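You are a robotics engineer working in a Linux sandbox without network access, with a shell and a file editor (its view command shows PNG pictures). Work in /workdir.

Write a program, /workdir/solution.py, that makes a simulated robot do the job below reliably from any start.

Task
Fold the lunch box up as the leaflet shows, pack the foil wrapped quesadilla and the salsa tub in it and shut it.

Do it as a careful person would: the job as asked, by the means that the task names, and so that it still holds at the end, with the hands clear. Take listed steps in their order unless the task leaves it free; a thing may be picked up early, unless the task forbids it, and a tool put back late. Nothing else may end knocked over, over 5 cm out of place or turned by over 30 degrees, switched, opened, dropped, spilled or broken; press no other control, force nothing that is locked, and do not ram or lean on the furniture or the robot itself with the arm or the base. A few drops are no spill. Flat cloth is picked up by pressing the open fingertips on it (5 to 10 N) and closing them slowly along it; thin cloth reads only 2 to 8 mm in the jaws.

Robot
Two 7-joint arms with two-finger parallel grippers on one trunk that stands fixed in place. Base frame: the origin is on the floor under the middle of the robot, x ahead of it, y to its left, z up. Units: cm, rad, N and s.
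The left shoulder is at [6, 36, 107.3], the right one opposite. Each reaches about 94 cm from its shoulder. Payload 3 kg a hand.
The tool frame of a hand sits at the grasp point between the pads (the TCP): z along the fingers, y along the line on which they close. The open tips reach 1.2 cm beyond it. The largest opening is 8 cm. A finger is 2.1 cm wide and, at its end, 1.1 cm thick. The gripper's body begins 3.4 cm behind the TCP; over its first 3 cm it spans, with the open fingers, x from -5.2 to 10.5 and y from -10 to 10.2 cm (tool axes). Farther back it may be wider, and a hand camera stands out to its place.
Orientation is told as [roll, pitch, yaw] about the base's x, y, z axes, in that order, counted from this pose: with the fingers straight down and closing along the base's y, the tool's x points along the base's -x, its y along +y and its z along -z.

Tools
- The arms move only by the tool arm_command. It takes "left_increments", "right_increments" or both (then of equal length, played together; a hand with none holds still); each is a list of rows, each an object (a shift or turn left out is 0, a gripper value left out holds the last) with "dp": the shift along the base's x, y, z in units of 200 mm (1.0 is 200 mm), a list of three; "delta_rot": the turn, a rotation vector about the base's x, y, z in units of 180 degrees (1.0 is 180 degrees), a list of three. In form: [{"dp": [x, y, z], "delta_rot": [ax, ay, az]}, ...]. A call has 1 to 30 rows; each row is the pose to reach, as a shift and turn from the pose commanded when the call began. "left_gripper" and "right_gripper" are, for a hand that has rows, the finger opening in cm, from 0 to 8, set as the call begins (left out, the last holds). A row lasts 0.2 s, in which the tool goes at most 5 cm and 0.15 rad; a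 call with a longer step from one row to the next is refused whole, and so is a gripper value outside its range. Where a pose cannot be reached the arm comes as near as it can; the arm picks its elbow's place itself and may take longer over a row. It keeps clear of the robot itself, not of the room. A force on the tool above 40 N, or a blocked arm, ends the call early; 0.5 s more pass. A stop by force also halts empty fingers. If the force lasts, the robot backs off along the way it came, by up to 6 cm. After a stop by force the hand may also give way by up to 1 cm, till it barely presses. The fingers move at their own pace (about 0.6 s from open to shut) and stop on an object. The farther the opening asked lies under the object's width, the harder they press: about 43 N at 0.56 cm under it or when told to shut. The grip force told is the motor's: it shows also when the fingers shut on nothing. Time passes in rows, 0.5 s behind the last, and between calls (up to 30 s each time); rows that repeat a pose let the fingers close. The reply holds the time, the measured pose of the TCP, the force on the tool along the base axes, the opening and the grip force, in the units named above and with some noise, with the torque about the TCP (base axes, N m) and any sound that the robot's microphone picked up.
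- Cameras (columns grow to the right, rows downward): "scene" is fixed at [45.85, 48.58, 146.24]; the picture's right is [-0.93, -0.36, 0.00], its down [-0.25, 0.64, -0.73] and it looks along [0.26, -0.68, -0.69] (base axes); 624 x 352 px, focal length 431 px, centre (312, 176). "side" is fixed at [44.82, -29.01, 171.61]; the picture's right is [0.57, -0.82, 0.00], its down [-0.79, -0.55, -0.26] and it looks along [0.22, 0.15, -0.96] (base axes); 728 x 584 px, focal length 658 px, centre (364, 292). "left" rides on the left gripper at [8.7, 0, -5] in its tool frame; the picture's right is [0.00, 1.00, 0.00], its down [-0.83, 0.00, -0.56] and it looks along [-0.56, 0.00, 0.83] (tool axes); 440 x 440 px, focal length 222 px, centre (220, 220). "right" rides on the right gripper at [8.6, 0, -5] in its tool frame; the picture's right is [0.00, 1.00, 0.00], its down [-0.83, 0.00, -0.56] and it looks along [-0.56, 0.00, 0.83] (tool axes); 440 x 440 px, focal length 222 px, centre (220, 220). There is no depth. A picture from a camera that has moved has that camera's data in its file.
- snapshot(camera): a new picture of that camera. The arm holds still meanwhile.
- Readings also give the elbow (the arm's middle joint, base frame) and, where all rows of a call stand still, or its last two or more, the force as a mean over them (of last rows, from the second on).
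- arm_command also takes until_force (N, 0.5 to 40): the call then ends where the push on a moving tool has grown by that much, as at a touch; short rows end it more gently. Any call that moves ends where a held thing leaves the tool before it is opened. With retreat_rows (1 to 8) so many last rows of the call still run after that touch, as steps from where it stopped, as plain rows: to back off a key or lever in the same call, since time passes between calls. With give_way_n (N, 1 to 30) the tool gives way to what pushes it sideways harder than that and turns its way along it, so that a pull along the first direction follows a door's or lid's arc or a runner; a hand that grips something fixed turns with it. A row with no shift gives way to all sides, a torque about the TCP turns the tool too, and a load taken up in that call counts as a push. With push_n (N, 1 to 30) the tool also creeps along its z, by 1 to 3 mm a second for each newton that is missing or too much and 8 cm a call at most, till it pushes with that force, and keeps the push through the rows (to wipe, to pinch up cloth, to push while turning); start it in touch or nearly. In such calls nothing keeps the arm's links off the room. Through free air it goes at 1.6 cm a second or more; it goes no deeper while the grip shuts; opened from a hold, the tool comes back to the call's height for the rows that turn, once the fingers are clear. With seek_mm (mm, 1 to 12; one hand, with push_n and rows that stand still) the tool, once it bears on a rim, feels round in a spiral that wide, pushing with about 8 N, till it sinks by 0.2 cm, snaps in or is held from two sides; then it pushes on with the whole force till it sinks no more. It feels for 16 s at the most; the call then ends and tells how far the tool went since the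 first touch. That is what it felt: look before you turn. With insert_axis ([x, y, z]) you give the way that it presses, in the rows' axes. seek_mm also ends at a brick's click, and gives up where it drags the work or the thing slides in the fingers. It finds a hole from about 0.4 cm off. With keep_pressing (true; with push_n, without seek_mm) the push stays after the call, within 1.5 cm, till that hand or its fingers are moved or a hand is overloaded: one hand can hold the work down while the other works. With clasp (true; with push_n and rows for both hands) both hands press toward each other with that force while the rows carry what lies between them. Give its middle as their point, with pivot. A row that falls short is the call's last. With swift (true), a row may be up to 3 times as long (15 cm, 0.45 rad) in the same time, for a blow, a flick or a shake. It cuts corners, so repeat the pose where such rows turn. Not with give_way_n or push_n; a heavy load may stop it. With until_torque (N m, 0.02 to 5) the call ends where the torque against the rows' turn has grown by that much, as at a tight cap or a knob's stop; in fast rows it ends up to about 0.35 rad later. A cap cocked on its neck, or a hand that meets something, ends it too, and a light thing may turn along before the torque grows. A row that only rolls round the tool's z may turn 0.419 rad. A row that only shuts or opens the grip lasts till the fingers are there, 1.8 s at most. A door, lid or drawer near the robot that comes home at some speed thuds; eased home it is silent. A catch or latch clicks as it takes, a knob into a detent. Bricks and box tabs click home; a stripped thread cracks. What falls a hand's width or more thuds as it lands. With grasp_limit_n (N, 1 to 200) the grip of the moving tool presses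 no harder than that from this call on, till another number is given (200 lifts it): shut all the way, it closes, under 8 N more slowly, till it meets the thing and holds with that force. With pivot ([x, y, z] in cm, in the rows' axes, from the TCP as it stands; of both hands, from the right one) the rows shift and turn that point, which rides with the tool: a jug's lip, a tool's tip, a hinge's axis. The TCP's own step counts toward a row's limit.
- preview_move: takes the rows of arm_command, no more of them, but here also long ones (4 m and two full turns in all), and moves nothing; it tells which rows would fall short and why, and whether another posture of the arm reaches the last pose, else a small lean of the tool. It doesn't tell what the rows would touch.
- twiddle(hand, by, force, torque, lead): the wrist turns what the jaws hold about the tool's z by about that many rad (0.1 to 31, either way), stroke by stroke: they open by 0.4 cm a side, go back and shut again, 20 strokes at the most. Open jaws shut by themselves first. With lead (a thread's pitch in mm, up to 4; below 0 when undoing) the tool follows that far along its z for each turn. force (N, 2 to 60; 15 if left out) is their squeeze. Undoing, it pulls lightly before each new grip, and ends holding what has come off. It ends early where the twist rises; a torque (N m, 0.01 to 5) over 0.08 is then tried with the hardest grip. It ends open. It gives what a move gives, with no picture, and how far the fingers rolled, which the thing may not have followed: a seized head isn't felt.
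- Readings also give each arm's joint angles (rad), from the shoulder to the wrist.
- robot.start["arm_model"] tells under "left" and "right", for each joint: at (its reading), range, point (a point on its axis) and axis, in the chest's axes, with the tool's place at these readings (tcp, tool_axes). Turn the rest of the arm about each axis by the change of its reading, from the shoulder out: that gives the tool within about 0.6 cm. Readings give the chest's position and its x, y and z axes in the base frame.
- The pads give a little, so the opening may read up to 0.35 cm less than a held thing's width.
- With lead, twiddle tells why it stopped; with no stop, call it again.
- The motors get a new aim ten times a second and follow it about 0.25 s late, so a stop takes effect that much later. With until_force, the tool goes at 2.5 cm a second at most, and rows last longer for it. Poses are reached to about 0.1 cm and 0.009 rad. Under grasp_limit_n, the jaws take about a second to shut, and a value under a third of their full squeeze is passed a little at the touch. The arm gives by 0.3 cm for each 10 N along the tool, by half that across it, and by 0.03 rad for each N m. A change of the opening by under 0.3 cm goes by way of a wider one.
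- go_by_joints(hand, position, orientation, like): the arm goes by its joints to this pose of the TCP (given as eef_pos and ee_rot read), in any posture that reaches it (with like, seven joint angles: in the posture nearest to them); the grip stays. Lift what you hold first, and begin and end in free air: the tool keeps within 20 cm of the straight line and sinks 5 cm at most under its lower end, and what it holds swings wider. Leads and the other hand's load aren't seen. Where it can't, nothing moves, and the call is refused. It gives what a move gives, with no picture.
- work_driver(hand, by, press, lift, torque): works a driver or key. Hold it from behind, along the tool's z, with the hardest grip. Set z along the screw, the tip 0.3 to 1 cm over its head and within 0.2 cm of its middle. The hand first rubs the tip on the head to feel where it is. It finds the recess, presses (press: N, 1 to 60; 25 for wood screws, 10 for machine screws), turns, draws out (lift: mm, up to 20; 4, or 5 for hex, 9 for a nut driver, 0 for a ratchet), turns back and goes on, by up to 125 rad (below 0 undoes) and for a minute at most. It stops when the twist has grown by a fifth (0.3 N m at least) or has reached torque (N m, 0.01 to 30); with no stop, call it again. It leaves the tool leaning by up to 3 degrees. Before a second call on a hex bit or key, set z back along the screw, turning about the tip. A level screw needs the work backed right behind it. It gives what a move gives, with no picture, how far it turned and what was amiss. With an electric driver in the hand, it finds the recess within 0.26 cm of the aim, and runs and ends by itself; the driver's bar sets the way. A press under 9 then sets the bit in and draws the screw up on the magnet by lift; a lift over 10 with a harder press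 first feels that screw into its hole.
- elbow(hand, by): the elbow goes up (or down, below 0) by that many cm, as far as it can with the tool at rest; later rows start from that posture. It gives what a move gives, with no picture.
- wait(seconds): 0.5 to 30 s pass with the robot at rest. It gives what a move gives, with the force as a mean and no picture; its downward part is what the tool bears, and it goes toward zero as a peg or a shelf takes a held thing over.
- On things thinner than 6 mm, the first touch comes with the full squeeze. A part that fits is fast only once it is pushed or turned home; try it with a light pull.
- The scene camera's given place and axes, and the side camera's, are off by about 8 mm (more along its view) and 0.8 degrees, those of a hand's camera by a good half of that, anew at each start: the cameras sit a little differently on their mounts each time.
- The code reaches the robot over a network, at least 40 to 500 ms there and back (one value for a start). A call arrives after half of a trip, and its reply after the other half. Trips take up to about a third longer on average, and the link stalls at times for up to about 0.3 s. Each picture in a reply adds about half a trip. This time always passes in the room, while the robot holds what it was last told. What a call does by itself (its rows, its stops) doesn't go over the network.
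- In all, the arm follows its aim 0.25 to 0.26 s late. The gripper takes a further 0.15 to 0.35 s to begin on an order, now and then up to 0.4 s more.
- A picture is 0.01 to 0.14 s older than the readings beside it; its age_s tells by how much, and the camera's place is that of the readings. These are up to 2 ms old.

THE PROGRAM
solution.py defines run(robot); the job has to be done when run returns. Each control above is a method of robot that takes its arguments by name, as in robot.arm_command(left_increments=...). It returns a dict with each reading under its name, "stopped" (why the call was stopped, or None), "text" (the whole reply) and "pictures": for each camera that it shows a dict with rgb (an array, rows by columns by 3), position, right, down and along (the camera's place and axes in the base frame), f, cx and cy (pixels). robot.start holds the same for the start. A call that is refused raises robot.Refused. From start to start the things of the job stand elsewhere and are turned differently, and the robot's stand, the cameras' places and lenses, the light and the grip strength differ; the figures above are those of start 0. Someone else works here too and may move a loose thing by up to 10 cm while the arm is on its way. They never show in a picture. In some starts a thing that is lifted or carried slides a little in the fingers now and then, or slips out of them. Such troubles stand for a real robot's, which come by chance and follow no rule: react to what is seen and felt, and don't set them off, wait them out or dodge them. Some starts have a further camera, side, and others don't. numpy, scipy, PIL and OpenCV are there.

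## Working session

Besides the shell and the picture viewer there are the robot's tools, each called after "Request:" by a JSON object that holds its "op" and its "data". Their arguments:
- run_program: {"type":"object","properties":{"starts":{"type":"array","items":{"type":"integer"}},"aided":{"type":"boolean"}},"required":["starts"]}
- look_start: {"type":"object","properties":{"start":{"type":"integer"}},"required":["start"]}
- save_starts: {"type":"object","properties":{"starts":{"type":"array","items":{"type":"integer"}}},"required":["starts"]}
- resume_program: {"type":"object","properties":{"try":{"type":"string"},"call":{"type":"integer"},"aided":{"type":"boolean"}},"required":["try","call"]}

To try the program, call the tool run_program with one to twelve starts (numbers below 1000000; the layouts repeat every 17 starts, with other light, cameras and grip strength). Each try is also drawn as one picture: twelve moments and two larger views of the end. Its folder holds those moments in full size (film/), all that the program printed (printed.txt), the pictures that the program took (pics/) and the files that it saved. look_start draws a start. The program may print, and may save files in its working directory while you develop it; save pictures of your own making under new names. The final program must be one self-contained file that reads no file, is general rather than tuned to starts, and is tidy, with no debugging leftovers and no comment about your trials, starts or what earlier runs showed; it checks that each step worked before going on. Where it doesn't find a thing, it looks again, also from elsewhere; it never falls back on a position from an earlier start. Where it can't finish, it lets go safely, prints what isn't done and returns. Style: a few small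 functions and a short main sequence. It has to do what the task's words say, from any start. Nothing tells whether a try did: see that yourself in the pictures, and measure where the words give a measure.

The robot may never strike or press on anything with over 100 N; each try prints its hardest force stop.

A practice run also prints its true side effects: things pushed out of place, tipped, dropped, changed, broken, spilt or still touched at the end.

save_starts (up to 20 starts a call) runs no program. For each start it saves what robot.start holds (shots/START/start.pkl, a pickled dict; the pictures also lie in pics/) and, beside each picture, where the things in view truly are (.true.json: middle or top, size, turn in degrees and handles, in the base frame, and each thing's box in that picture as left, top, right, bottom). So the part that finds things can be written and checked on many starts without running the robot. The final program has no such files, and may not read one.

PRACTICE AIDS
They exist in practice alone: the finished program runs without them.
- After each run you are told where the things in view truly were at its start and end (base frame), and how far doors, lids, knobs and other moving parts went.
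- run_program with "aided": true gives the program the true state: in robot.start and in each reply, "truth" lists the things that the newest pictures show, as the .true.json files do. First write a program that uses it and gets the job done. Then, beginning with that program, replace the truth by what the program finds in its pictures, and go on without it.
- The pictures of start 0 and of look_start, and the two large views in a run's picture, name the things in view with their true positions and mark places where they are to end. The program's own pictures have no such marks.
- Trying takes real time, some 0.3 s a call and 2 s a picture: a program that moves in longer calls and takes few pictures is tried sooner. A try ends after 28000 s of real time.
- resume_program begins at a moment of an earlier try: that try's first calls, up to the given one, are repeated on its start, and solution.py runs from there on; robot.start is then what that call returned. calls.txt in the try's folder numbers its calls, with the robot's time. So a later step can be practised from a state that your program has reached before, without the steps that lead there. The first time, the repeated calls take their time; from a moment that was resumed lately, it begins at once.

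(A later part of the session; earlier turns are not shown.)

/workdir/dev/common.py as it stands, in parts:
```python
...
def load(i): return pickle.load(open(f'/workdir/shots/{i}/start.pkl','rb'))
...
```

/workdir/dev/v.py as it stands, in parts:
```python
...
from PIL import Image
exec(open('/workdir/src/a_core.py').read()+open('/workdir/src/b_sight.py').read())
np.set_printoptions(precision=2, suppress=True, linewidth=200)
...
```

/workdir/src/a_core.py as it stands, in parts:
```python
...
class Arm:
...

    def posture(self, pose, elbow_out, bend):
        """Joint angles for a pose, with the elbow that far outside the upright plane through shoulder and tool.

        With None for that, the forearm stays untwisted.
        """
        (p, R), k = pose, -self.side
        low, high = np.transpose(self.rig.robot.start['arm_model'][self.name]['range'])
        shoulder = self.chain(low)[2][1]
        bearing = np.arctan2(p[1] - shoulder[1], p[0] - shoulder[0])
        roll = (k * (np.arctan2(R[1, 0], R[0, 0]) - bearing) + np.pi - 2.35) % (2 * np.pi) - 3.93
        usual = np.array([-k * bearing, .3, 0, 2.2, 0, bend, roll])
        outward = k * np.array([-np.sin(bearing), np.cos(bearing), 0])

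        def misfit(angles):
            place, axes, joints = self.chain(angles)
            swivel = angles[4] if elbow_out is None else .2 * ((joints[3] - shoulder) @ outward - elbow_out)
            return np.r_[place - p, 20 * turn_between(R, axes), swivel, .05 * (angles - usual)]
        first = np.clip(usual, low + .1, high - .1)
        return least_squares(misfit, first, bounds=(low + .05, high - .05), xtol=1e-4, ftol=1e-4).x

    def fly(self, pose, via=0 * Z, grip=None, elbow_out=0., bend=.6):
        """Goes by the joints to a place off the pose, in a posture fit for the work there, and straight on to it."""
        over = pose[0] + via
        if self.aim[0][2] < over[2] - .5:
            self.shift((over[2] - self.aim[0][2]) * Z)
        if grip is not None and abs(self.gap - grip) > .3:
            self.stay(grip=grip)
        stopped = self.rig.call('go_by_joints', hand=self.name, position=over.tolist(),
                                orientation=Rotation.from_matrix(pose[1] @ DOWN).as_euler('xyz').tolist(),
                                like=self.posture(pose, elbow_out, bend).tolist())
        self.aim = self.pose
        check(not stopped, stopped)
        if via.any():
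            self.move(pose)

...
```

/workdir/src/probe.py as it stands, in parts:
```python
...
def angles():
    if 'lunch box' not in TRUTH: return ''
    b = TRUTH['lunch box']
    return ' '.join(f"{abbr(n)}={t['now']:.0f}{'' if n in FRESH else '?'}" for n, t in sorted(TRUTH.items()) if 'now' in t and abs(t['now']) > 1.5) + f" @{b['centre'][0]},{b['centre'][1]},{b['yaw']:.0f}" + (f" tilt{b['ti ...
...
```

```bash
cd /workdir; cat dev/mock.py; sed -n '/== 5/,$p' runs/089_start14/log.txt | cut -c1-220
```

```text
"""kinematic stand-in for the robot: postures, joint limits, elbow, arm-arm distance"""
import pickle, numpy as np
from scipy.spatial.transform import Rotation as Rot
DOWN = np.diag([-1., 1., -1.])
def rv(a, t):
    K = np.array([[0, -a[2], a[1]], [a[2], 0, -a[0]], [-a[1], a[0], 0]]); return np.eye(3)+np.sin(t)*K+(1-np.cos(t))*K @ K
class Mock:
    class Refused(Exception): pass
    def __init__(s, st=14):
        S = pickle.load(open(f'/workdir/shots/{st}/start.pkl', 'rb')); s.S = S; s.M = S['arm_model']; s.CH = np.array(S['chest position'])
        s.q = {h: np.array(S[h+'_joint angles']) for h in ('left', 'right')}; s.gap = dict(left=8, right=8)
        s.A = {h: (np.array(m['axis'])/np.linalg.norm(m['axis'], axis=1)[:, None], np.array(m['point'])) for h, m in s.M.items() if h in s.q}
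        s.cmd = {h: s.fk(h, s.q[h])[:2] for h in s.q}; s.t = 0; s.truth = []; s.reset(); s.start = {**S, **s.reply()}; s.hook = None
    def reset(s): s.worst = dict(arms=(99,), elbow=99, lim=(9,), err=0, speed=0)
    def fk(s, h, q):
        m = s.M[h]; R = np.eye(3); t = np.zeros(3); a = []; p = []
        for ax, pt, d in zip(*s.A[h], q-m['at']):
            a.append(R @ ax); p.append(R @ pt+t); r = rv(ax, d); t = t+R @ (pt-r @ pt); R = R @ r
        P = R @ m['tcp']+t; a = np.array(a); p = np.array(p)
        return P+s.CH, Rot.from_matrix(R @ np.array(m['tool_axes']).T).as_matrix(), np.c_[np.cross(a, P-p), a*20].T, a, p+s.CH
    def solve(s, h, q, P, R, like=None, n=5):
        rg = np.array(s.M[h]['range']); q = q.copy()
        for i in range(n):
            p, r, J = s.fk(h, q)[:3]; e = np.r_[P-p, 20*Rot.from_matrix(R @ r.T).as_rotvec()]
            if like is None and np.abs(e).max() < .02: break
            for k in range(2):
                Ji = J.T @ np.linalg.inv(J @ J.T+np.eye(6)*.05); d = Ji @ e
                if like is not None and i < n-10: d += (np.eye(7)-Ji @ J) @ (like-q)*.3
                d *= min(1, .25/max(1e-9, np.abs(d).max())); bad = (q+d < rg[:, 0]) | (q+d > rg[:, 1])
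                if not bad.any(): break
                J = J*~bad
            q = np.clip(q+d, rg[:, 0], rg[:, 1])
        return q, np.linalg.norm(e)
    def balls(s, h, q):
        P, R, _, a, p = s.fk(h, q); E, W = p[3], p[4]; f = a[4]*np.sign(a[4] @ (W-E)); a6 = a[5]*(1 if h == 'right' else -1); z = R[:, 2]; out = []
        def cap(n, u, v, r): out.extend((n, c, r) for c in np.linspace(u, v, int(np.linalg.norm(u-v)/2.5)+2))
        cap('elbow', E-6*a[3], E+6*a[3], 6); cap('fore', W-34*f, W-21*f, 6); cap('fork', W-20*f+6*a6, W+8*a6, 4.8); cap('l6', W-2*a6, W+5*a6, 5.2)
        cap('l7', P-25*z, P-13*z, 5); cap('hand', P-7*z-8*R[:, 1], P-7*z+8*R[:, 1], 4); cap('cam', P-7*z+9*R[:, 0], P-8*z, 1.8)
        return [o[0] for o in out], np.array([o[1] for o in out]), np.array([o[2] for o in out])
    def apart(s, q=None):
        q = q or s.q; (n, c, r), (m, d, t) = [s.balls(h, q[h]) for h in ('left', 'right')]
        D = np.linalg.norm(c[:, None]-d, axis=2)-r[:, None]-t
        H = np.isin(n, ('hand', 'cam'))[:, None] & np.isin(m, ('hand', 'cam')); D = D+H*30
        i, j = np.unravel_index(D.argmin(), D.shape); return round(D[i, j], 1), n[i], m[j]
    def check(s):
        w = s.worst; w['arms'] = min(w['arms'], s.apart()); n, c, r = s.balls('right', s.q['right']); w['elbow'] = min(w['elbow'], round((c[:, 1]-r).min(), 1))
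        for h, q in s.q.items():
            rg = np.array(s.M[h]['range']); d = np.minimum(q-rg[:, 0], rg[:, 1]-q); w['lim'] = min(w['lim'], (round(d.min(), 2), h[0], int(d.argmin())+1))
        if s.hook: s.hook(s)
    def reply(s):
        r = dict(stopped=None, text='', time_s=s.t, truth=s.truth, pictures={})
        for h, q in s.q.items():
            p, R = s.cmd[h]
            r.update({h+'_eef_pos': p, h+'_ee_rot': Rot.from_matrix(R @ DOWN).as_euler('xyz'), h+'_contact_force': np.zeros(3), h+'_finger_gap': s.gap[h], h+'_joint angles': q, h+'_grasp_force': 0, h+'_elbow': s.fk(h, q)[4][3], h+'_wrist_torque': np.zeros(3)})
        return r
    def arm_command(s, **a):
        hs = [h for h in s.q if h+'_increments' in a]; c0 = dict(s.cmd)
        for h in hs: s.gap[h] = a.get(h+'_gripper', s.gap[h])
        for i in range(len(a[hs[0]+'_increments'])):
            for h in hs:
                row = a[h+'_increments'][i]; s.cmd[h] = (c0[h][0]+20*np.array(row.get('dp', [0]*3)), Rot.from_rotvec(np.pi*np.array(row.get('delta_rot', [0]*3))).as_matrix() @ c0[h][1])
                q, e = s.solve(h, s.q[h], *s.cmd[h], n=8); s.worst['speed'] = max(s.worst['speed'], round(np.abs(q-s.q[h]).max(), 2)); s.q[h] = q; s.worst['j6'] = min(s.worst.get('j6', 9), round(abs(q[5]), 2)); s.worst['err'] = max(s.worst['err'], round(e, 1))
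            s.t += .2; s.check()
        s.t += .6; return s.reply()
    def go_by_joints(s, hand, position, orientation, like):
        s.cmd[hand] = (np.array(position), Rot.from_euler('xyz', orientation).as_matrix() @ DOWN); q0 = s.q[hand]
        q, e = s.solve(hand, np.array(like), *s.cmd[hand], like=np.array(like), n=80); s.worst['err'] = max(s.worst['err'], round(e, 1)); keep = s.cmd[hand]
        for f in np.linspace(0, 1, 9)[1:]: s.q[hand] = q0+(q-q0)*f; s.cmd[hand] = s.fk(hand, s.q[hand])[:2]; s.check()
        s.cmd[hand] = keep; s.t += 2; return s.reply()
    def snapshot(s, camera): return dict(text='', stopped=None, truth=s.truth, pictures={camera: s.S['pictures'][camera]})
    def preview_move(s, **a): return s.reply()
    def put(s, c, yaw, **ang):
        s.truth = [dict(name='lunch box', centre=list(c), yaw=yaw, tilt=0)]+[dict(name='lunch box '+k.replace('_', ' '), now=v) for k, v in ang.items()]
def load(*files):
    ns = {}; exec('\n'.join(open('/workdir/dev/'+f).read() for f in files).replace("open('log.txt', 'w')", "open('/tmp/log.txt', 'w')"), ns); return ns
== 5 fold_right_ears t 250.9
[148] hold_box:9 r[23.7 19.9 24.2] F[-0.3 0.2 0.3] g0.03 | BW=70 FW=56 @32.5,-8.9,-91
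[149] hold_box:10 l[17.3 0.2 24.2] F[-0.7 0.6 0.1] g5.99 r[23.7 19.9 24.2] F[0.4 -0.5 0.0] g0.03 | BW=70 FW=56? @32.5,-8.9,-91
[150] hold_box:10 l[15.2 11.3 24.2] F[0.3 0.8 0.1] g5.99 | BW=70 FW=56? @32.5,-8.9,-91
[151] hold_box:10 | BW=70 FW=56? @32.5,-8.9,-91
   FIT hold_box:10 lunch box q=0.70 err [ 0.02  0.11 -0.02] 0.0 prior [-0.01  0.44] front 58/56 back 74/70
[152] take_hold:3 l[5.2 -7.0 10.1] F[-0.1 0.5 0.1] g5.99 | BW=70 FW=56 @32.5,-8.9,-91
[153] take_hold:3 l[5.3 -6.9 6.8] F[0.2 -0.4 0.8] g5.99 | BW=70 FW=56 @32.5,-8.9,-91
[154] take_hold:4 l[5.3 -6.1 3.9] F[-0.2 0.6 -0.6] g5.99 | BW=70 FW=56 @32.5,-8.9,-91
[155] take_hold:4 l[5.2 -6.1 4.1] F[-0.4 0.7 0.0] g5.99 | BW=70 FW=56 @32.5,-8.9,-91
[156] take_hold:6 l[5.2 -6.6 4.0] F[-0.2 0.1 -0.2] g3.02 | BW=69 FW=56 @32.9,-9.0,-92
[157] take_hold:7 l[5.1 -6.4 4.3] F[0.0 1.6 6.8] g0.23 | BW=67 FW=74 @32.9,-8.9,-91
[158] take_hold:8 l[5.2 -6.4 4.3] F[-0.9 1.0 5.0] g0.23 | BW=67 FW=74 @32.8,-8.9,-91
[159] swing_front:4 l[5.1 -6.1 4.4] F[-0.6 -2.2 9.9] g0.23 | BW=67 FW=79 @32.8,-8.9,-91
[160] carry_box:3 l[5.1 -6.0 4.5] F[0.6 -0.6 0.7] g0.23 | BW=66 FW=79 @53.0,-9.9,-90
[161] carry_box:4 l[5.1 -6.1 4.4] F[2.6 0.4 8.0] g0.23 | BW=66 FW=79 @53.1,-9.9,-90
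[162] release:2 l[5.1 -6.5 4.4] F[0.0 0.3 0.9] g2.46 | BW=66 FW=60 @53.4,-10.0,-91 tilt1
[163] release:2 l[5.8 -7.5 11.1] F[0.2 0.2 0.8] g2.46 | BW=66 FW=56 @53.4,-10.0,-91
[164] hold_box:9 | BW=66 FW=56 @53.4,-10.0,-91
[165] hold_box:10 l[5.7 -7.8 24.4] F[0.3 0.5 0.4] g2.46 | BW=66? FW=56 @53.4,-10.0,-91
[166] hold_box:10 l[15.0 1.3 24.2] F[0.3 0.4 0.2] g2.46 | BW=66? FW=56? @53.4,-10.0,-91
[167] hold_box:10 | BW=66? FW=56? @53.4,-10.0,-91
   FIT hold_box:10 lunch box q=0.81 err [ 0.03 -0.06 -0.02] -0.5 prior [ 0.01 -0.4 ] front 59/56 back 69/66
[168] take_hold:3 l[15.0 1.3 24.2] F[0.3 0.6 0.1] g5.94 | BW=66? FW=56? @53.4,-10.0,-91
[169] take_hold:3 l[5.8 -7.0 9.9] F[0.3 -0.9 -0.1] g5.94 | BW=66 FW=56 @53.4,-10.0,-91
[170] take_hold:3 l[6.0 -7.1 7.0] F[-0.8 -0.2 -0.6] g5.94 | BW=66 FW=56 @53.4,-10.0,-91
[171] take_hold:4 l[5.8 -6.1 3.8] F[0.5 -0.9 -0.4] g5.94 | BW=66 FW=56 @53.4,-10.0,-91
[172] take_hold:4 l[5.9 -6.2 3.8] F[0.0 0.0 0.2] g5.94 | BW=66 FW=56 @53.4,-10.0,-91
[173] take_hold:6 l[5.8 -6.6 3.8] F[0.1 -0.1 0.0] g2.93 | BW=66 FW=56 @53.7,-10.0,-92
[174] take_hold:7 l[5.6 -6.3 4.0] F[-0.8 1.3 4.5] g0.27 | BW=65 FW=75 @53.4,-9.9,-92
[175] take_hold:8 l[5.6 -6.3 4.0] F[-0.9 -1.9 5.9] g0.27 | BW=65 FW=75 @53.4,-9.9,-92
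[176] swing_front:4 l[5.7 -5.9 4.1] F[-1.7 0.5 6.8] g0.27 | BW=65 FW=81 @53.3,-9.9,-92
[177] hold_box:15 l[5.6 -5.8 4.1] F[-2.5 -0.3 6.4] g0.27 r[15.0 2.7 24.2] F[0.3 -0.1 -0.5] g0.03 | BW=64 FW=82 @53.2,-9.9,-92
[178] hold_box:15 l[5.6 -5.8 4.1] F[-2.5 -0.3 6.4] g0.27 | BW=64 FW=82 @53.2,-9.9,-92
   FIT hold_box:15 lunch box q=0.84 err [-0.06  0.22 -0.02] -0.4 prior [0.12 0.15] back 68/64
[179] start_back_ear:4 l[5.7 -5.8 4.1] F[0.1 -1.8 6.2] g0.27 r[14.9 2.6 24.2] F[-0.7 0.5 0.3] g6.99 | BW=64 FW=82 @53.2,-10.0,-92
[180] start_back_ear:4 l[5.7 -5.8 4.1] F[-0.5 -1.2 5.2] g0.27 r[17.4 4.8 10.8] F[0.6 -0.1 0.4] g6.99 | BW=64 FW=82 @53.2,-10.0,-92
[181] start_back_ear:4 l[5.6 -5.8 4.1] F[-1.0 -0.6 6.7] g0.27 r[17.6 4.8 5.7] F[0.0 0.0 0.1] g6.99 | BW=64? FW=82 @53.2,-9.9,-92
[182] start_back_ear:5 l[5.7 -5.8 4.1] F[-0.8 -0.6 6.1] g0.27 r[12.7 4.7 2.7] F[1.6 0.8 0.6] g6.99 | BW=65 FW=82 @53.3,-9.8,-91
[183] start_back_ear:6 l[5.7 -5.9 4.1] F[0.0 0.7 6.2] g0.27 r[10.9 1.1 10.9] F[-0.6 -0.5 -0.2] g6.99 | BW=65? FW=82 RBE=46 @53.2,-9.9,-92
[184] fold_ear:5 l[5.7 -5.9 4.1] F[0.7 -1.8 7.5] g0.27 r[10.9 1.1 11.0] F[-0.1 -1.0 0.2] g0.00 | BW=65? FW=82 RBE=46 @53.2,-9.9,-92
[185] fold_ear:5 l[5.6 -5.9 4.1] F[-0.2 -1.9 7.8] g0.27 r[14.5 -9.0 9.2] F[0.8 -1.0 -1.0] g0.00 | BW=70 FW=82 RBE=46 @53.2,-9.9,-92
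[186] fold_ear:6 l[5.6 -5.9 4.1] F[-1.8 -1.8 7.1] g0.27 r[11.5 -8.8 3.1] F[0.6 0.1 -0.2] g0.00 | BW=70 FW=82 RBE=46 @53.2,-9.9,-92
[187] fold_ear:7 l[5.7 -5.9 4.1] F[-0.3 -0.1 5.6] g0.27 r[6.7 -2.3 3.8] F[1.2 -0.3 -0.1] g0.00 | BW=69 FW=81 RBE=46 RFE=147 @53.2,-9.9,-92
[188] fold_ear:9 l[5.6 -5.9 4.1] F[-1.3 -1.1 7.0] g0.27 r[12.2 -3.1 8.8] F[0.8 -0.5 0.1] g0.00 | BW=69? FW=81 RBE=46 RFE=77 @53.2,-9.9,-92
[189] fold_right_ears:6 l[5.7 -5.9 4.1] F[-0.4 -0.9 6.7] g0.27 r[12.2 -3.3 24.0] F[-0.8 0.4 -1.9] g0.00 | BW=69 FW=82 RBE=46 RFE=77 @53.2,-9.9,-92
[190] fold_right_ears:6 l[5.7 -5.9 4.1] F[-1.2 -1.6 7.5] g0.27 r[14.9 2.8 24.2] F[-0.7 -0.6 0.8] g0.00 | BW=69 FW=82 RBE=46? RFE=77 @53.2,-9.9,-92
[191] fold_right_ears:6 l[5.7 -5.9 4.1] F[-1.2 -1.6 7.5] g0.27 | BW=69 FW=82 RBE=46? RFE=77 @53.2,-9.9,-92
   FIT fold_right_ears:6 lunch box q=0.88 err [-0.01  0.16 -0.02] -0.2 prior [-0.06  0.22] back 72/69
[192] fold_ear:5 l[5.7 -5.9 4.1] F[-0.5 0.1 6.8] g0.27 r[15.7 6.2 9.7] F[0.1 -0.5 -0.8] g0.00 q[0.3 0.5 -0.4 2.4 -1.1 -0.5 1.0] | BW=68 FW=82 RBE=46 RFE=77? @53.2,-9.9,-92
[193] fold_ear:6 l[5.7 -5.9 4.1] F[-1.4 -0.5 6.6] g0.27 r[12.9 6.1 3.7] F[-0.0 0.6 -0.6] g0.00 q[0.3 0.7 -0.3 2.4 -0.8 -0.6 0.7] | BW=68 FW=82 RBE=46 RFE=77 @53.2,-9.9,-92
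[194] fold_ear:7 l[5.7 -5.8 4.1] F[-1.2 -0.9 6.4] g0.27 r[6.7 3.0 4.9] F[1.4 -0.5 -0.6] g0.00 | BW=59 FW=82 RBE=133 RFE=77 @53.2,-9.8,-91
[195] fold_ear:9 l[5.6 -5.9 4.1] F[-0.4 -1.5 8.1] g0.27 r[13.1 3.6 9.5] F[-1.0 -0.6 -0.2] g0.00 q[0.2 0.4 -0.2 2.5 -0.7 -0.5 0.7] | BW=59? FW=82 RBE=70 RFE=77 @53.2,-9.9,-92
== 6 crease_right_flap t 334.6
[196] hold_box:15 l[5.6 -5.9 4.1] F[-1.1 -0.3 8.5] g0.27 r[13.2 3.8 24.1] F[0.3 0.1 -0.2] g0.00 | BW=59 FW=82 RBE=70 RFE=77 @53.2,-9.9,-92
[197] hold_box:15 l[5.6 -5.9 4.1] F[-0.8 -1.1 6.9] g0.27 r[14.9 2.7 24.2] F[0.4 0.1 0.0] g0.00 | BW=59 FW=82 RBE=70 RFE=77 @53.2,-9.9,-92
[198] hold_box:15 l[5.6 -5.9 4.1] F[-0.8 -1.1 6.9] g0.27 | BW=59 FW=82 RBE=70 RFE=77 @53.2,-9.9,-92
   FIT hold_box:15 lunch box q=0.79 err [-0.    0.11 -0.02] -0.2 prior [-0.01  0.16] back 62/59
[199] swing_front:4 l[5.7 -6.1 4.1] F[-1.0 -2.1 6.7] g0.27 | BW=59 FW=78 RBE=70 RFE=77 @53.2,-9.9,-92
[200] crease_flap:14 l[6.3 -5.8 8.1] F[1.4 1.2 1.2] g0.27 | BW=60 FW=59 LOW=2 RBE=70 RFE=77 @53.0,-10.5,-91 tilt20
[201] crease_flap:15 l[6.2 -5.8 8.1] F[-0.6 1.1 0.9] g0.27 r[22.7 -2.7 11.6] F[0.6 0.1 -0.5] g0.00 | BW=60 FW=58 LOW=2 RBE=70 RFE=77 @52.9,-10.5,-92 tilt20
[202] crease_flap:15 r[22.9 -2.7 8.6] F[0.6 0.2 -0.6] g0.00 | BW=60 FW=59 LOW=2 RBE=70 RFE=77 @52.9,-10.5,-92 tilt20
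[203] crease_flap:16 l[6.3 -5.9 8.1] F[3.9 -1.1 -0.6] g0.27 r[19.2 -2.8 3.7] F[4.2 0.8 -0.3] g0.00 | BW=60 FW=59 LOW=2 RBE=70 RFE=77 @53.0,-10.4,-92 tilt20
[204] crease_flap:18 l[5.8 -6.1 4.1] F[0.6 -1.0 6.4] g0.27 r[16.4 -3.5 4.7] F[-0.1 0.2 -0.3] g0.00 | BW=60 FW=77 RBE=70 RFE=77 RIW=9 ROW=32 RWT=10 @53.4,-9.9,-91
[205] crease_flap:20 l[5.7 -6.1 4.1] F[0.4 -0.0 6.2] g0.27 r[12.5 -3.3 9.1] F[0.5 0.4 0.0] g0.00 | BW=60 FW=77 RBE=77 RFE=83 RIW=6 ROW=68 RWT=7 @53.4,-9.9,-91
[206] swing_front:4 l[5.7 -6.5 4.0] F[0.7 -0.2 5.3] g0.27 | BW=60? FW=71 RBE=77 RFE=81 RIW=5 ROW=68 RWT=6 @53.3,-9.9,-92
[207] crease_flap:23 l[5.7 -6.6 4.0] F[0.4 0.7 3.2] g0.27 r[21.5 -3.1 12.4] F[-0.4 0.1 0.4] g0.00 | BW=60 FW=71 RBE=70 RFE=77 ROW=42 @53.3,-10.0,-92
[208] swing_front:4 l[5.7 -5.9 4.1] F[-2.4 -0.2 5.4] g0.27 | BW=60 FW=81 RBE=70? RFE=77 ROW=42 @53.3,-10.0,-92
[209] crease_flap:25 l[5.7 -5.9 4.1] F[-0.5 0.1 5.1] g0.27 r[21.3 -3.1 24.1] F[0.3 -0.5 -0.7] g0.00 | BW=60 FW=81 RBE=70 RFE=77 ROW=42 @53.3,-9.9,-92
[210] crease_flap:25 l[5.7 -5.9 4.1] F[-0.0 -1.0 6.8] g0.27 r[14.9 2.6 24.1] F[0.8 -0.1 -0.8] g0.00 | BW=60 FW=81 RBE=70? RFE=77 ROW=42 @53.3,-9.9,-92
[211] crease_flap:25 l[5.7 -5.9 4.1] F[-0.0 -1.0 6.8] g0.27 | BW=60 FW=81 RBE=70? RFE=77 ROW=42 @53.3,-9.9,-92
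   FIT crease_flap:25 lunch box q=0.77 err [ 0.01  0.09 -0.02] -0.0 prior [-0.    0.01] right side 44/42 back 63/60
== 7 fold_left_ears t 363.6
[212] release:2 l[5.7 -6.5 4.1] F[0.3 0.7 -0.2] g2.48 | BW=60 FW=59 RBE=70 RFE=77 ROW=42 @53.8,-10.0,-93 tilt2
[213] release:2 l[8.9 -7.6 9.9] F[-0.8 0.3 0.5] g2.47 r[14.8 2.6 24.2] F[-0.1 0.4 -0.3] g0.00 | BW=61 FW=56 RBE=70? RFE=77 ROW=42? @53.8,-9.9,-94
[214] hold_box:9 l[8.7 -7.5 24.2] F[-0.9 0.2 -0.7] g2.47 | BW=61? FW=56 RBE=70 RFE=77 ROW=41 @53.8,-9.9,-94
[215] hold_box:9 l[22.7 -3.4 24.2] F[-0.4 0.2 0.2] g2.47 | BW=61? FW=56? RBE=70 RFE=77 ROW=41 @53.8,-9.9,-94
[216] hold_box:10 r[14.8 2.7 24.2] F[-0.1 0.3 -0.9] g0.00 | BW=61? FW=56? RBE=70 RFE=77 ROW=41 @53.8,-9.9,-94
[217] hold_box:10 | BW=61? FW=56? RBE=70 RFE=77 ROW=41 @53.8,-9.9,-94
   FIT hold_box:10 lunch box q=0.80 err [ 0.04  0.02 -0.02] 0.4 prior [ 0.04 -0.41] front 56/56 back 64/61
[218] take_hold:3 r[14.8 2.7 24.2] F[0.1 -0.8 0.4] g6.01 | BW=61? FW=56? RBE=70 RFE=77 ROW=41 @53.8,-9.9,-94
[219] take_hold:3 r[3.7 -6.9 10.0] F[0.5 0.2 -0.4] g6.01 | BW=61 FW=56 RBE=70 RFE=77 ROW=41 @53.8,-9.9,-94
[220] take_hold:3 r[3.7 -7.0 7.1] F[-0.5 -0.3 -1.1] g6.01 | BW=61 FW=56 RBE=70 RFE=77 ROW=41 @53.8,-9.9,-94
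[221] take_hold:4 r[3.8 -6.2 3.9] F[-0.0 0.1 0.8] g6.01 | BW=61 FW=56 RBE=70 RFE=77 ROW=41 @53.8,-9.9,-94
[222] take_hold:4 r[3.7 -6.1 3.9] F[-0.4 -0.3 -0.1] g6.01 | BW=61 FW=56 RBE=70 RFE=77 ROW=41 @53.8,-9.9,-94
[223] take_hold:6 r[3.6 -6.5 3.9] F[1.1 -0.9 -0.7] g3.00 | BW=61 FW=56 RBE=70 RFE=77 ROW=41 @54.1,-9.9,-93
[224] take_hold:7 r[3.6 -6.3 4.1] F[2.1 -1.7 7.8] g0.25 | BW=61 FW=76 RBE=70 RFE=77 ROW=41 @53.9,-9.9,-93
[225] take_hold:8 r[3.6 -6.3 4.1] F[0.5 0.3 1.0] g0.25 | BW=61 FW=75 RBE=70 RFE=77 ROW=41 @53.8,-9.9,-93
[226] swing_front:4 r[3.6 -6.0 4.3] F[-0.5 0.4 0.5] g0.25 | BW=61 FW=79 RBE=70 RFE=77 ROW=41 @53.8,-9.9,-93 tilt1
[227] hold_box:15 l[15.2 1.2 24.2] F[-0.6 0.1 -0.4] g2.47 r[3.5 -6.0 4.3] F[-0.6 -0.5 0.5] g0.25 | BW=62 FW=79 RBE=70 RFE=77 ROW=41 @53.8,-10.0,-93
[228] hold_box:15 | BW=62 FW=79 RBE=70 RFE=77 ROW=41 @53.8,-10.0,-93
   FIT hold_box:15 lunch box q=0.76 err [ 0.02  0.19 -0.02] 0.2 prior [-0.06  0.01] back 64/62
[229] fold_ear:5 l[15.2 1.2 24.2] F[0.1 -0.2 -0.5] g0.00 | BW=62 FW=79 RBE=70 RFE=77 ROW=41 @53.8,-10.0,-93
[230] fold_ear:5 l[14.7 -9.1 9.0] F[0.6 -0.6 -1.0] g0.00 | BW=62 FW=79 RBE=70 RFE=77 ROW=41 @53.8,-10.0,-93
[231] fold_ear:6 l[11.7 -9.0 3.0] F[-0.3 -0.4 -0.2] g0.00 | BW=62 FW=79 RBE=70 RFE=77 ROW=41 @53.8,-10.0,-93
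[232] fold_ear:7 l[6.7 -2.3 3.9] F[0.5 0.4 0.1] g0.00 | BW=62 FW=79 LFE=148 RBE=70 RFE=77 ROW=41 @53.8,-10.0,-93
[233] fold_ear:9 l[12.0 -3.5 8.7] F[0.3 0.4 -0.4] g0.00 | BW=62 FW=79 LFE=77 RBE=70 RFE=77 ROW=41 @53.8,-10.0,-93
== 8 lock_right_side t 401.4
[234] hold_box:15 l[11.7 -3.3 24.0] F[0.4 -0.1 0.1] g0.00 | BW=62 FW=79 LFE=77 RBE=70 RFE=77 ROW=41 @53.8,-10.0,-93
[235] hold_box:15 l[15.1 1.2 24.2] F[0.0 0.3 -0.5] g0.00 | BW=62 FW=79 LFE=77 RBE=70 RFE=77 ROW=41 @53.8,-10.0,-94
[236] hold_box:15 | BW=62 FW=79 LFE=77 RBE=70 RFE=77 ROW=41 @53.8,-10.0,-93
   FIT hold_box:15 lunch box q=0.68 err [ 0.04  0.16 -0.02] 0.2 prior [0.02 0.19] back 65/62
[237] swing_front:4 r[3.7 -5.2 4.4] F[-0.6 -0.4 0.3] g0.25 | BW=63 FW=89 LFE=77 RBE=70 RFE=83 ROW=38 @53.9,-9.9,-94 tilt1
[238] lock_right_side:8 l[15.0 1.0 24.2] F[-0.3 0.5 0.4] g6.18 r[3.7 -5.3 4.4] F[-0.5 0.2 1.0] g0.25 | BW=63 FW=88 LFE=77 RBE=70 RFE=83 ROW=38 @54.0,-9.9,-94 tilt1
[239] lock_right_side:8 l[14.7 7.9 12.8] F[0.4 -0.2 -0.6] g6.18 | BW=63 FW=88 LFE=77 RBE=70 RFE=83 ROW=38 @54.0,-9.9,-93 tilt1
[240] lock_right_side:8 l[15.0 7.9 9.0] F[-0.1 -0.2 0.7] g6.18 | BW=63? FW=88 LFE=77 RBE=70 RFE=83 ROW=38 @54.0,-9.9,-93 tilt1
[241] lock_right_side:9 l[8.8 3.1 7.2] F[0.1 0.5 -0.3] g6.20 | BW=85 FW=89 LFE=77 LLW=2 RBE=77 RFE=82 ROW=34 @53.9,-9.9,-93 tilt1
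[242] lock_right_side:10 l[8.8 2.4 6.5] F[3.9 3.2 4.0] g6.23 r[3.6 -5.3 4.3] F[2.7 -2.9 -1.1] g0.25 | BW=88 FW=89 LFE=77 LLW=2 LID=2 RBE=77 RFE=81 ROW=25 @53.9,-10.1,-94
[243] lock_right_side:10 l[8.8 2.4 6.3] F[6.6 6.6 7.3] g6.28 r[3.6 -5.2 4.3] F[4.5 -3.8 -0.6] g0.25 | BW=88 FW=89 LFE=77 LLW=2 RBE=77 RFE=80 ROW=21 @53.8,-10.1,-94
[244] lock_right_side:11 l[8.7 2.3 5.2] F[6.8 1.2 10.7] g6.25 r[3.6 -5.2 4.3] F[5.4 -4.0 -0.5] g0.25 | BW=89 FW=90 LFE=77 LLW=2 RBE=77 RFE=79 ROW=18 @53.8,-10.1,-94
[245] release:2 l[8.8 2.4 5.0] F[3.9 2.4 14.6] g6.25 r[3.3 -4.8 4.4] F[0.5 -0.4 1.1] g2.45 | BW=88 FW=91 LFE=77 LLW=2 LOW=2 LID=-3 RBE=70 RFE=79 ROW=14 @53.5,-10.4,-95 tilt2
[246] release:2 l[8.9 2.4 4.8] F[2.4 3.8 13.1] g6.19 r[3.5 -4.6 11.4] F[0.2 0.4 -0.6] g2.45 | BW=88 FW=92 LBE=2 LFE=77 LOW=2 RBE=70 RFE=79 ROW=14? @53.4,-10.5,-96 tilt2
[247] lock_right_side:13 l[8.8 2.6 4.7] F[0.7 4.5 15.1] g6.19 r[3.4 -4.4 24.2] F[0.7 0.3 -0.6] g2.45 | BW=87 FW=92 LBE=3 LFE=77 RBE=70 RFE=79? ROW=14? @53.2,-10.5,-96 tilt1
[248] lock_right_side:13 l[8.8 2.6 4.7] F[2.3 2.7 15.8] g6.19 r[14.2 4.3 24.2] F[1.0 0.9 0.6] g2.45 | BW=87 FW=92 LBE=3 LFE=77 RBE=70 RFE=79? ROW=14? @53.2,-10.5,-96 tilt1
[249] lock_right_side:13 l[8.8 2.6 4.7] F[2.3 2.7 15.8] g6.19 | BW=87 FW=92 LBE=3 LFE=77 RBE=70 RFE=79? ROW=14? @53.2,-10.5,-96 tilt1
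   FIT lock_right_side:13 lunch box q=0.86 err [-0.03  0.1  -0.02] -0.7 prior [-0.52  0.71] front 94/92 back 89/87 right side 5/14
[250] roll_in:11 l[8.8 2.6 4.7] F[2.6 3.3 15.4] g6.18 r[14.1 4.3 24.2] F[-0.3 -0.4 0.3] g5.07 | BW=87 FW=92 LBE=3 LFE=77 RBE=70 RFE=79? ROW=14? @53.2,-10.5,-96 tilt1
[251] roll_in:11 l[8.8 2.5 4.6] F[1.9 4.8 15.7] g6.18 r[24.4 -0.9 3.9] F[0.6 -1.2 -0.2] g5.07 | BW=87 FW=92 LBE=3 LFE=77 RBE=70? RFE=79? ROW=2 @53.2,-10.5,-96 tilt1
[252] roll_in:11 l[8.8 3.1 4.7] F[0.7 0.7 2.6] g6.23 r[24.4 -0.4 2.4] F[-1.5 -1.4 3.5] g5.04 | BW=81 FW=88 LBE=2 LFE=75 RBE=70? RFE=79? ROW=14 @52.7,-10.5,-96
   STOP stopped in row 2 (right hand): the force on the tool passed its limit at 40 N (the readings are from after the stop); the commande | 
   FAILED check:2 stopped in row 2 (right hand): the force on the tool passed its limit at 40 N (the readings are from after the stop); the commanded pose is now the measured one
```

```bash
cd /workdir; cp -r src src_089; python3 - <<'E'
import re
p='src/a_core.py'; s=open(p).read()
s=s.replace("""    def posture(self, pose, elbow_out, bend):
        \"\"\"Joint angles for a pose, with the elbow that far outside the upright plane through shoulder and tool.

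        With None for that, the forearm stays untwisted.
        \"\"\"""","""    def posture(self, pose, elbow_out, twist):
        \"\"\"Joint angles for a pose, with the elbow that far outside the upright plane through shoulder and tool.

        The forearm's twist is near the given one, or with None for the elbow just that.
        \"\"\"""")
s=s.replace("usual = np.array([-k * bearing, .3, 0, 2.2, 0, bend, roll])","usual = np.array([-k * bearing, .3, 0, 2.2, k * twist, .6, roll - k * twist])")
s=s.replace("swivel = angles[4] if elbow_out is None","swivel = angles[4] - usual[4] if elbow_out is None")
s=s.replace("elbow_out=0., bend=.6):","elbow_out=0., twist=0.):").replace("self.posture(pose, elbow_out, bend)","self.posture(pose, elbow_out, twist)")
open(p,'w').write(s)
E
python3 - <<'E'
import pickle,numpy as np
S=pickle.load(open('/workdir/shots/14/start.pkl','rb'))
for h in ('left','right'): print(np.round(S['arm_model'][h]['range'],2).tolist(), np.round(S['arm_model'][h]['axis'],1).tolist())
E
sed -n '/== 5/,$p' runs/089_start0/log.txt | tail -12 | cut -c1-420
```

```text
[[-2.86, 2.86], [-1.73, 1.73], [-2.86, 2.86], [0.1, 3.04], [-2.86, 2.86], [-0.58, 3.12], [-3.65, 2.08]] [[0.0, 0.0, -1.0], [-0.1, 1.0, 0.0], [0.3, 0.0, -0.9], [0.6, 0.8, 0.2], [-0.8, 0.4, 0.5], [0.5, 0.9, 0.0], [0.0, 0.0, 1.0]]
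[[-2.86, 2.86], [-1.73, 1.73], [-2.86, 2.86], [0.1, 3.04], [-2.86, 2.86], [-0.58, 3.12], [-3.65, 2.08]] [[0.0, 0.0, 1.0], [0.1, 1.0, 0.0], [-0.4, 0.0, 0.9], [0.1, 1.0, -0.0], [0.8, -0.1, -0.6], [0.1, 1.0, 0.0], [0.0, 0.0, -1.0]]
[201] fold_right_ears:6 l[5.7 -5.8 4.2] F[2.6 -0.9 6.3] g0.26 r[12.0 -3.3 23.8] F[0.0 -0.1 0.0] g0.01 | BW=69 FW=82 RBE=48 RFE=78 @53.5,-9.6,-91
[202] fold_right_ears:6 l[5.7 -5.8 4.2] F[-1.1 -0.1 5.9] g0.26 r[15.1 2.5 24.1] F[0.1 -0.5 -0.5] g0.01 | BW=69 FW=82 RBE=48? RFE=78 @53.5,-9.6,-91
[203] fold_right_ears:6 l[5.7 -5.8 4.2] F[-1.1 -0.1 5.9] g0.26 | BW=69 FW=82 RBE=48? RFE=78 @53.5,-9.6,-91
   FIT fold_right_ears:6 lunch box q=0.81 err [ 0.01  0.15 -0.01] -1.0 prior [0.03 0.23] back 71/69
[204] fold_ear:5 l[5.7 -5.8 4.2] F[-0.9 0.0 5.8] g0.26 r[15.9 6.0 9.6] F[0.3 0.0 0.5] g0.01 q[0.3 0.5 -0.3 2.4 -1.1 -0.5 1.0] | BW=68 FW=82 RBE=48 RFE=78? @53.5,-9.6,-91
[205] fold_ear:6 l[5.7 -5.8 4.2] F[0.1 -0.9 6.9] g0.26 r[12.9 5.9 3.5] F[-0.5 -0.4 -0.9] g0.01 q[0.3 0.7 -0.3 2.3 -0.8 -0.6 0.7] | BW=68 FW=82 RBE=48 RFE=78 @53.5,-9.6,-91
[206] fold_ear:7 l[5.7 -5.8 4.2] F[-1.6 -1.2 7.1] g0.26 r[6.6 3.2 5.0] F[1.1 0.1 -0.1] g0.01 | BW=61 FW=82 RBE=135 RFE=78 @53.5,-9.6,-91
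[207] fold_ear:9 l[5.7 -5.8 4.2] F[-1.0 -0.7 5.7] g0.26 r[13.2 3.7 9.6] F[0.7 0.6 0.8] g0.01 q[0.3 0.4 -0.2 2.5 -0.7 -0.5 0.7] | BW=61? FW=82 RBE=70 RFE=78 @53.5,-9.6,-91
== 6 crease_right_flap t 328.4
[208] hold_box:15 l[5.8 -5.8 4.2] F[2.0 -3.4 6.1] g0.26 r[12.7 3.3 20.9] F[-0.3 0.6 -0.4] g0.01 | BW=61 FW=82 RBE=70? RFE=78 @53.4,-9.6,-91
   STOP stopped in row 4 (right hand): the arm was blocked (forearm on something outside); the commanded pose is now the measured one | side); the commanded pose is now the measured one 0.1 0.7 0.6 2.3 -0.1 -0.2 -1.1 -1.1 0.3 1.2 2.5 -1.1 -0.0 0.9
   FAILED check:2 stopped in row 4 (right hand): the arm was blocked (forearm on something outside); the commanded pose is now the measured one
```

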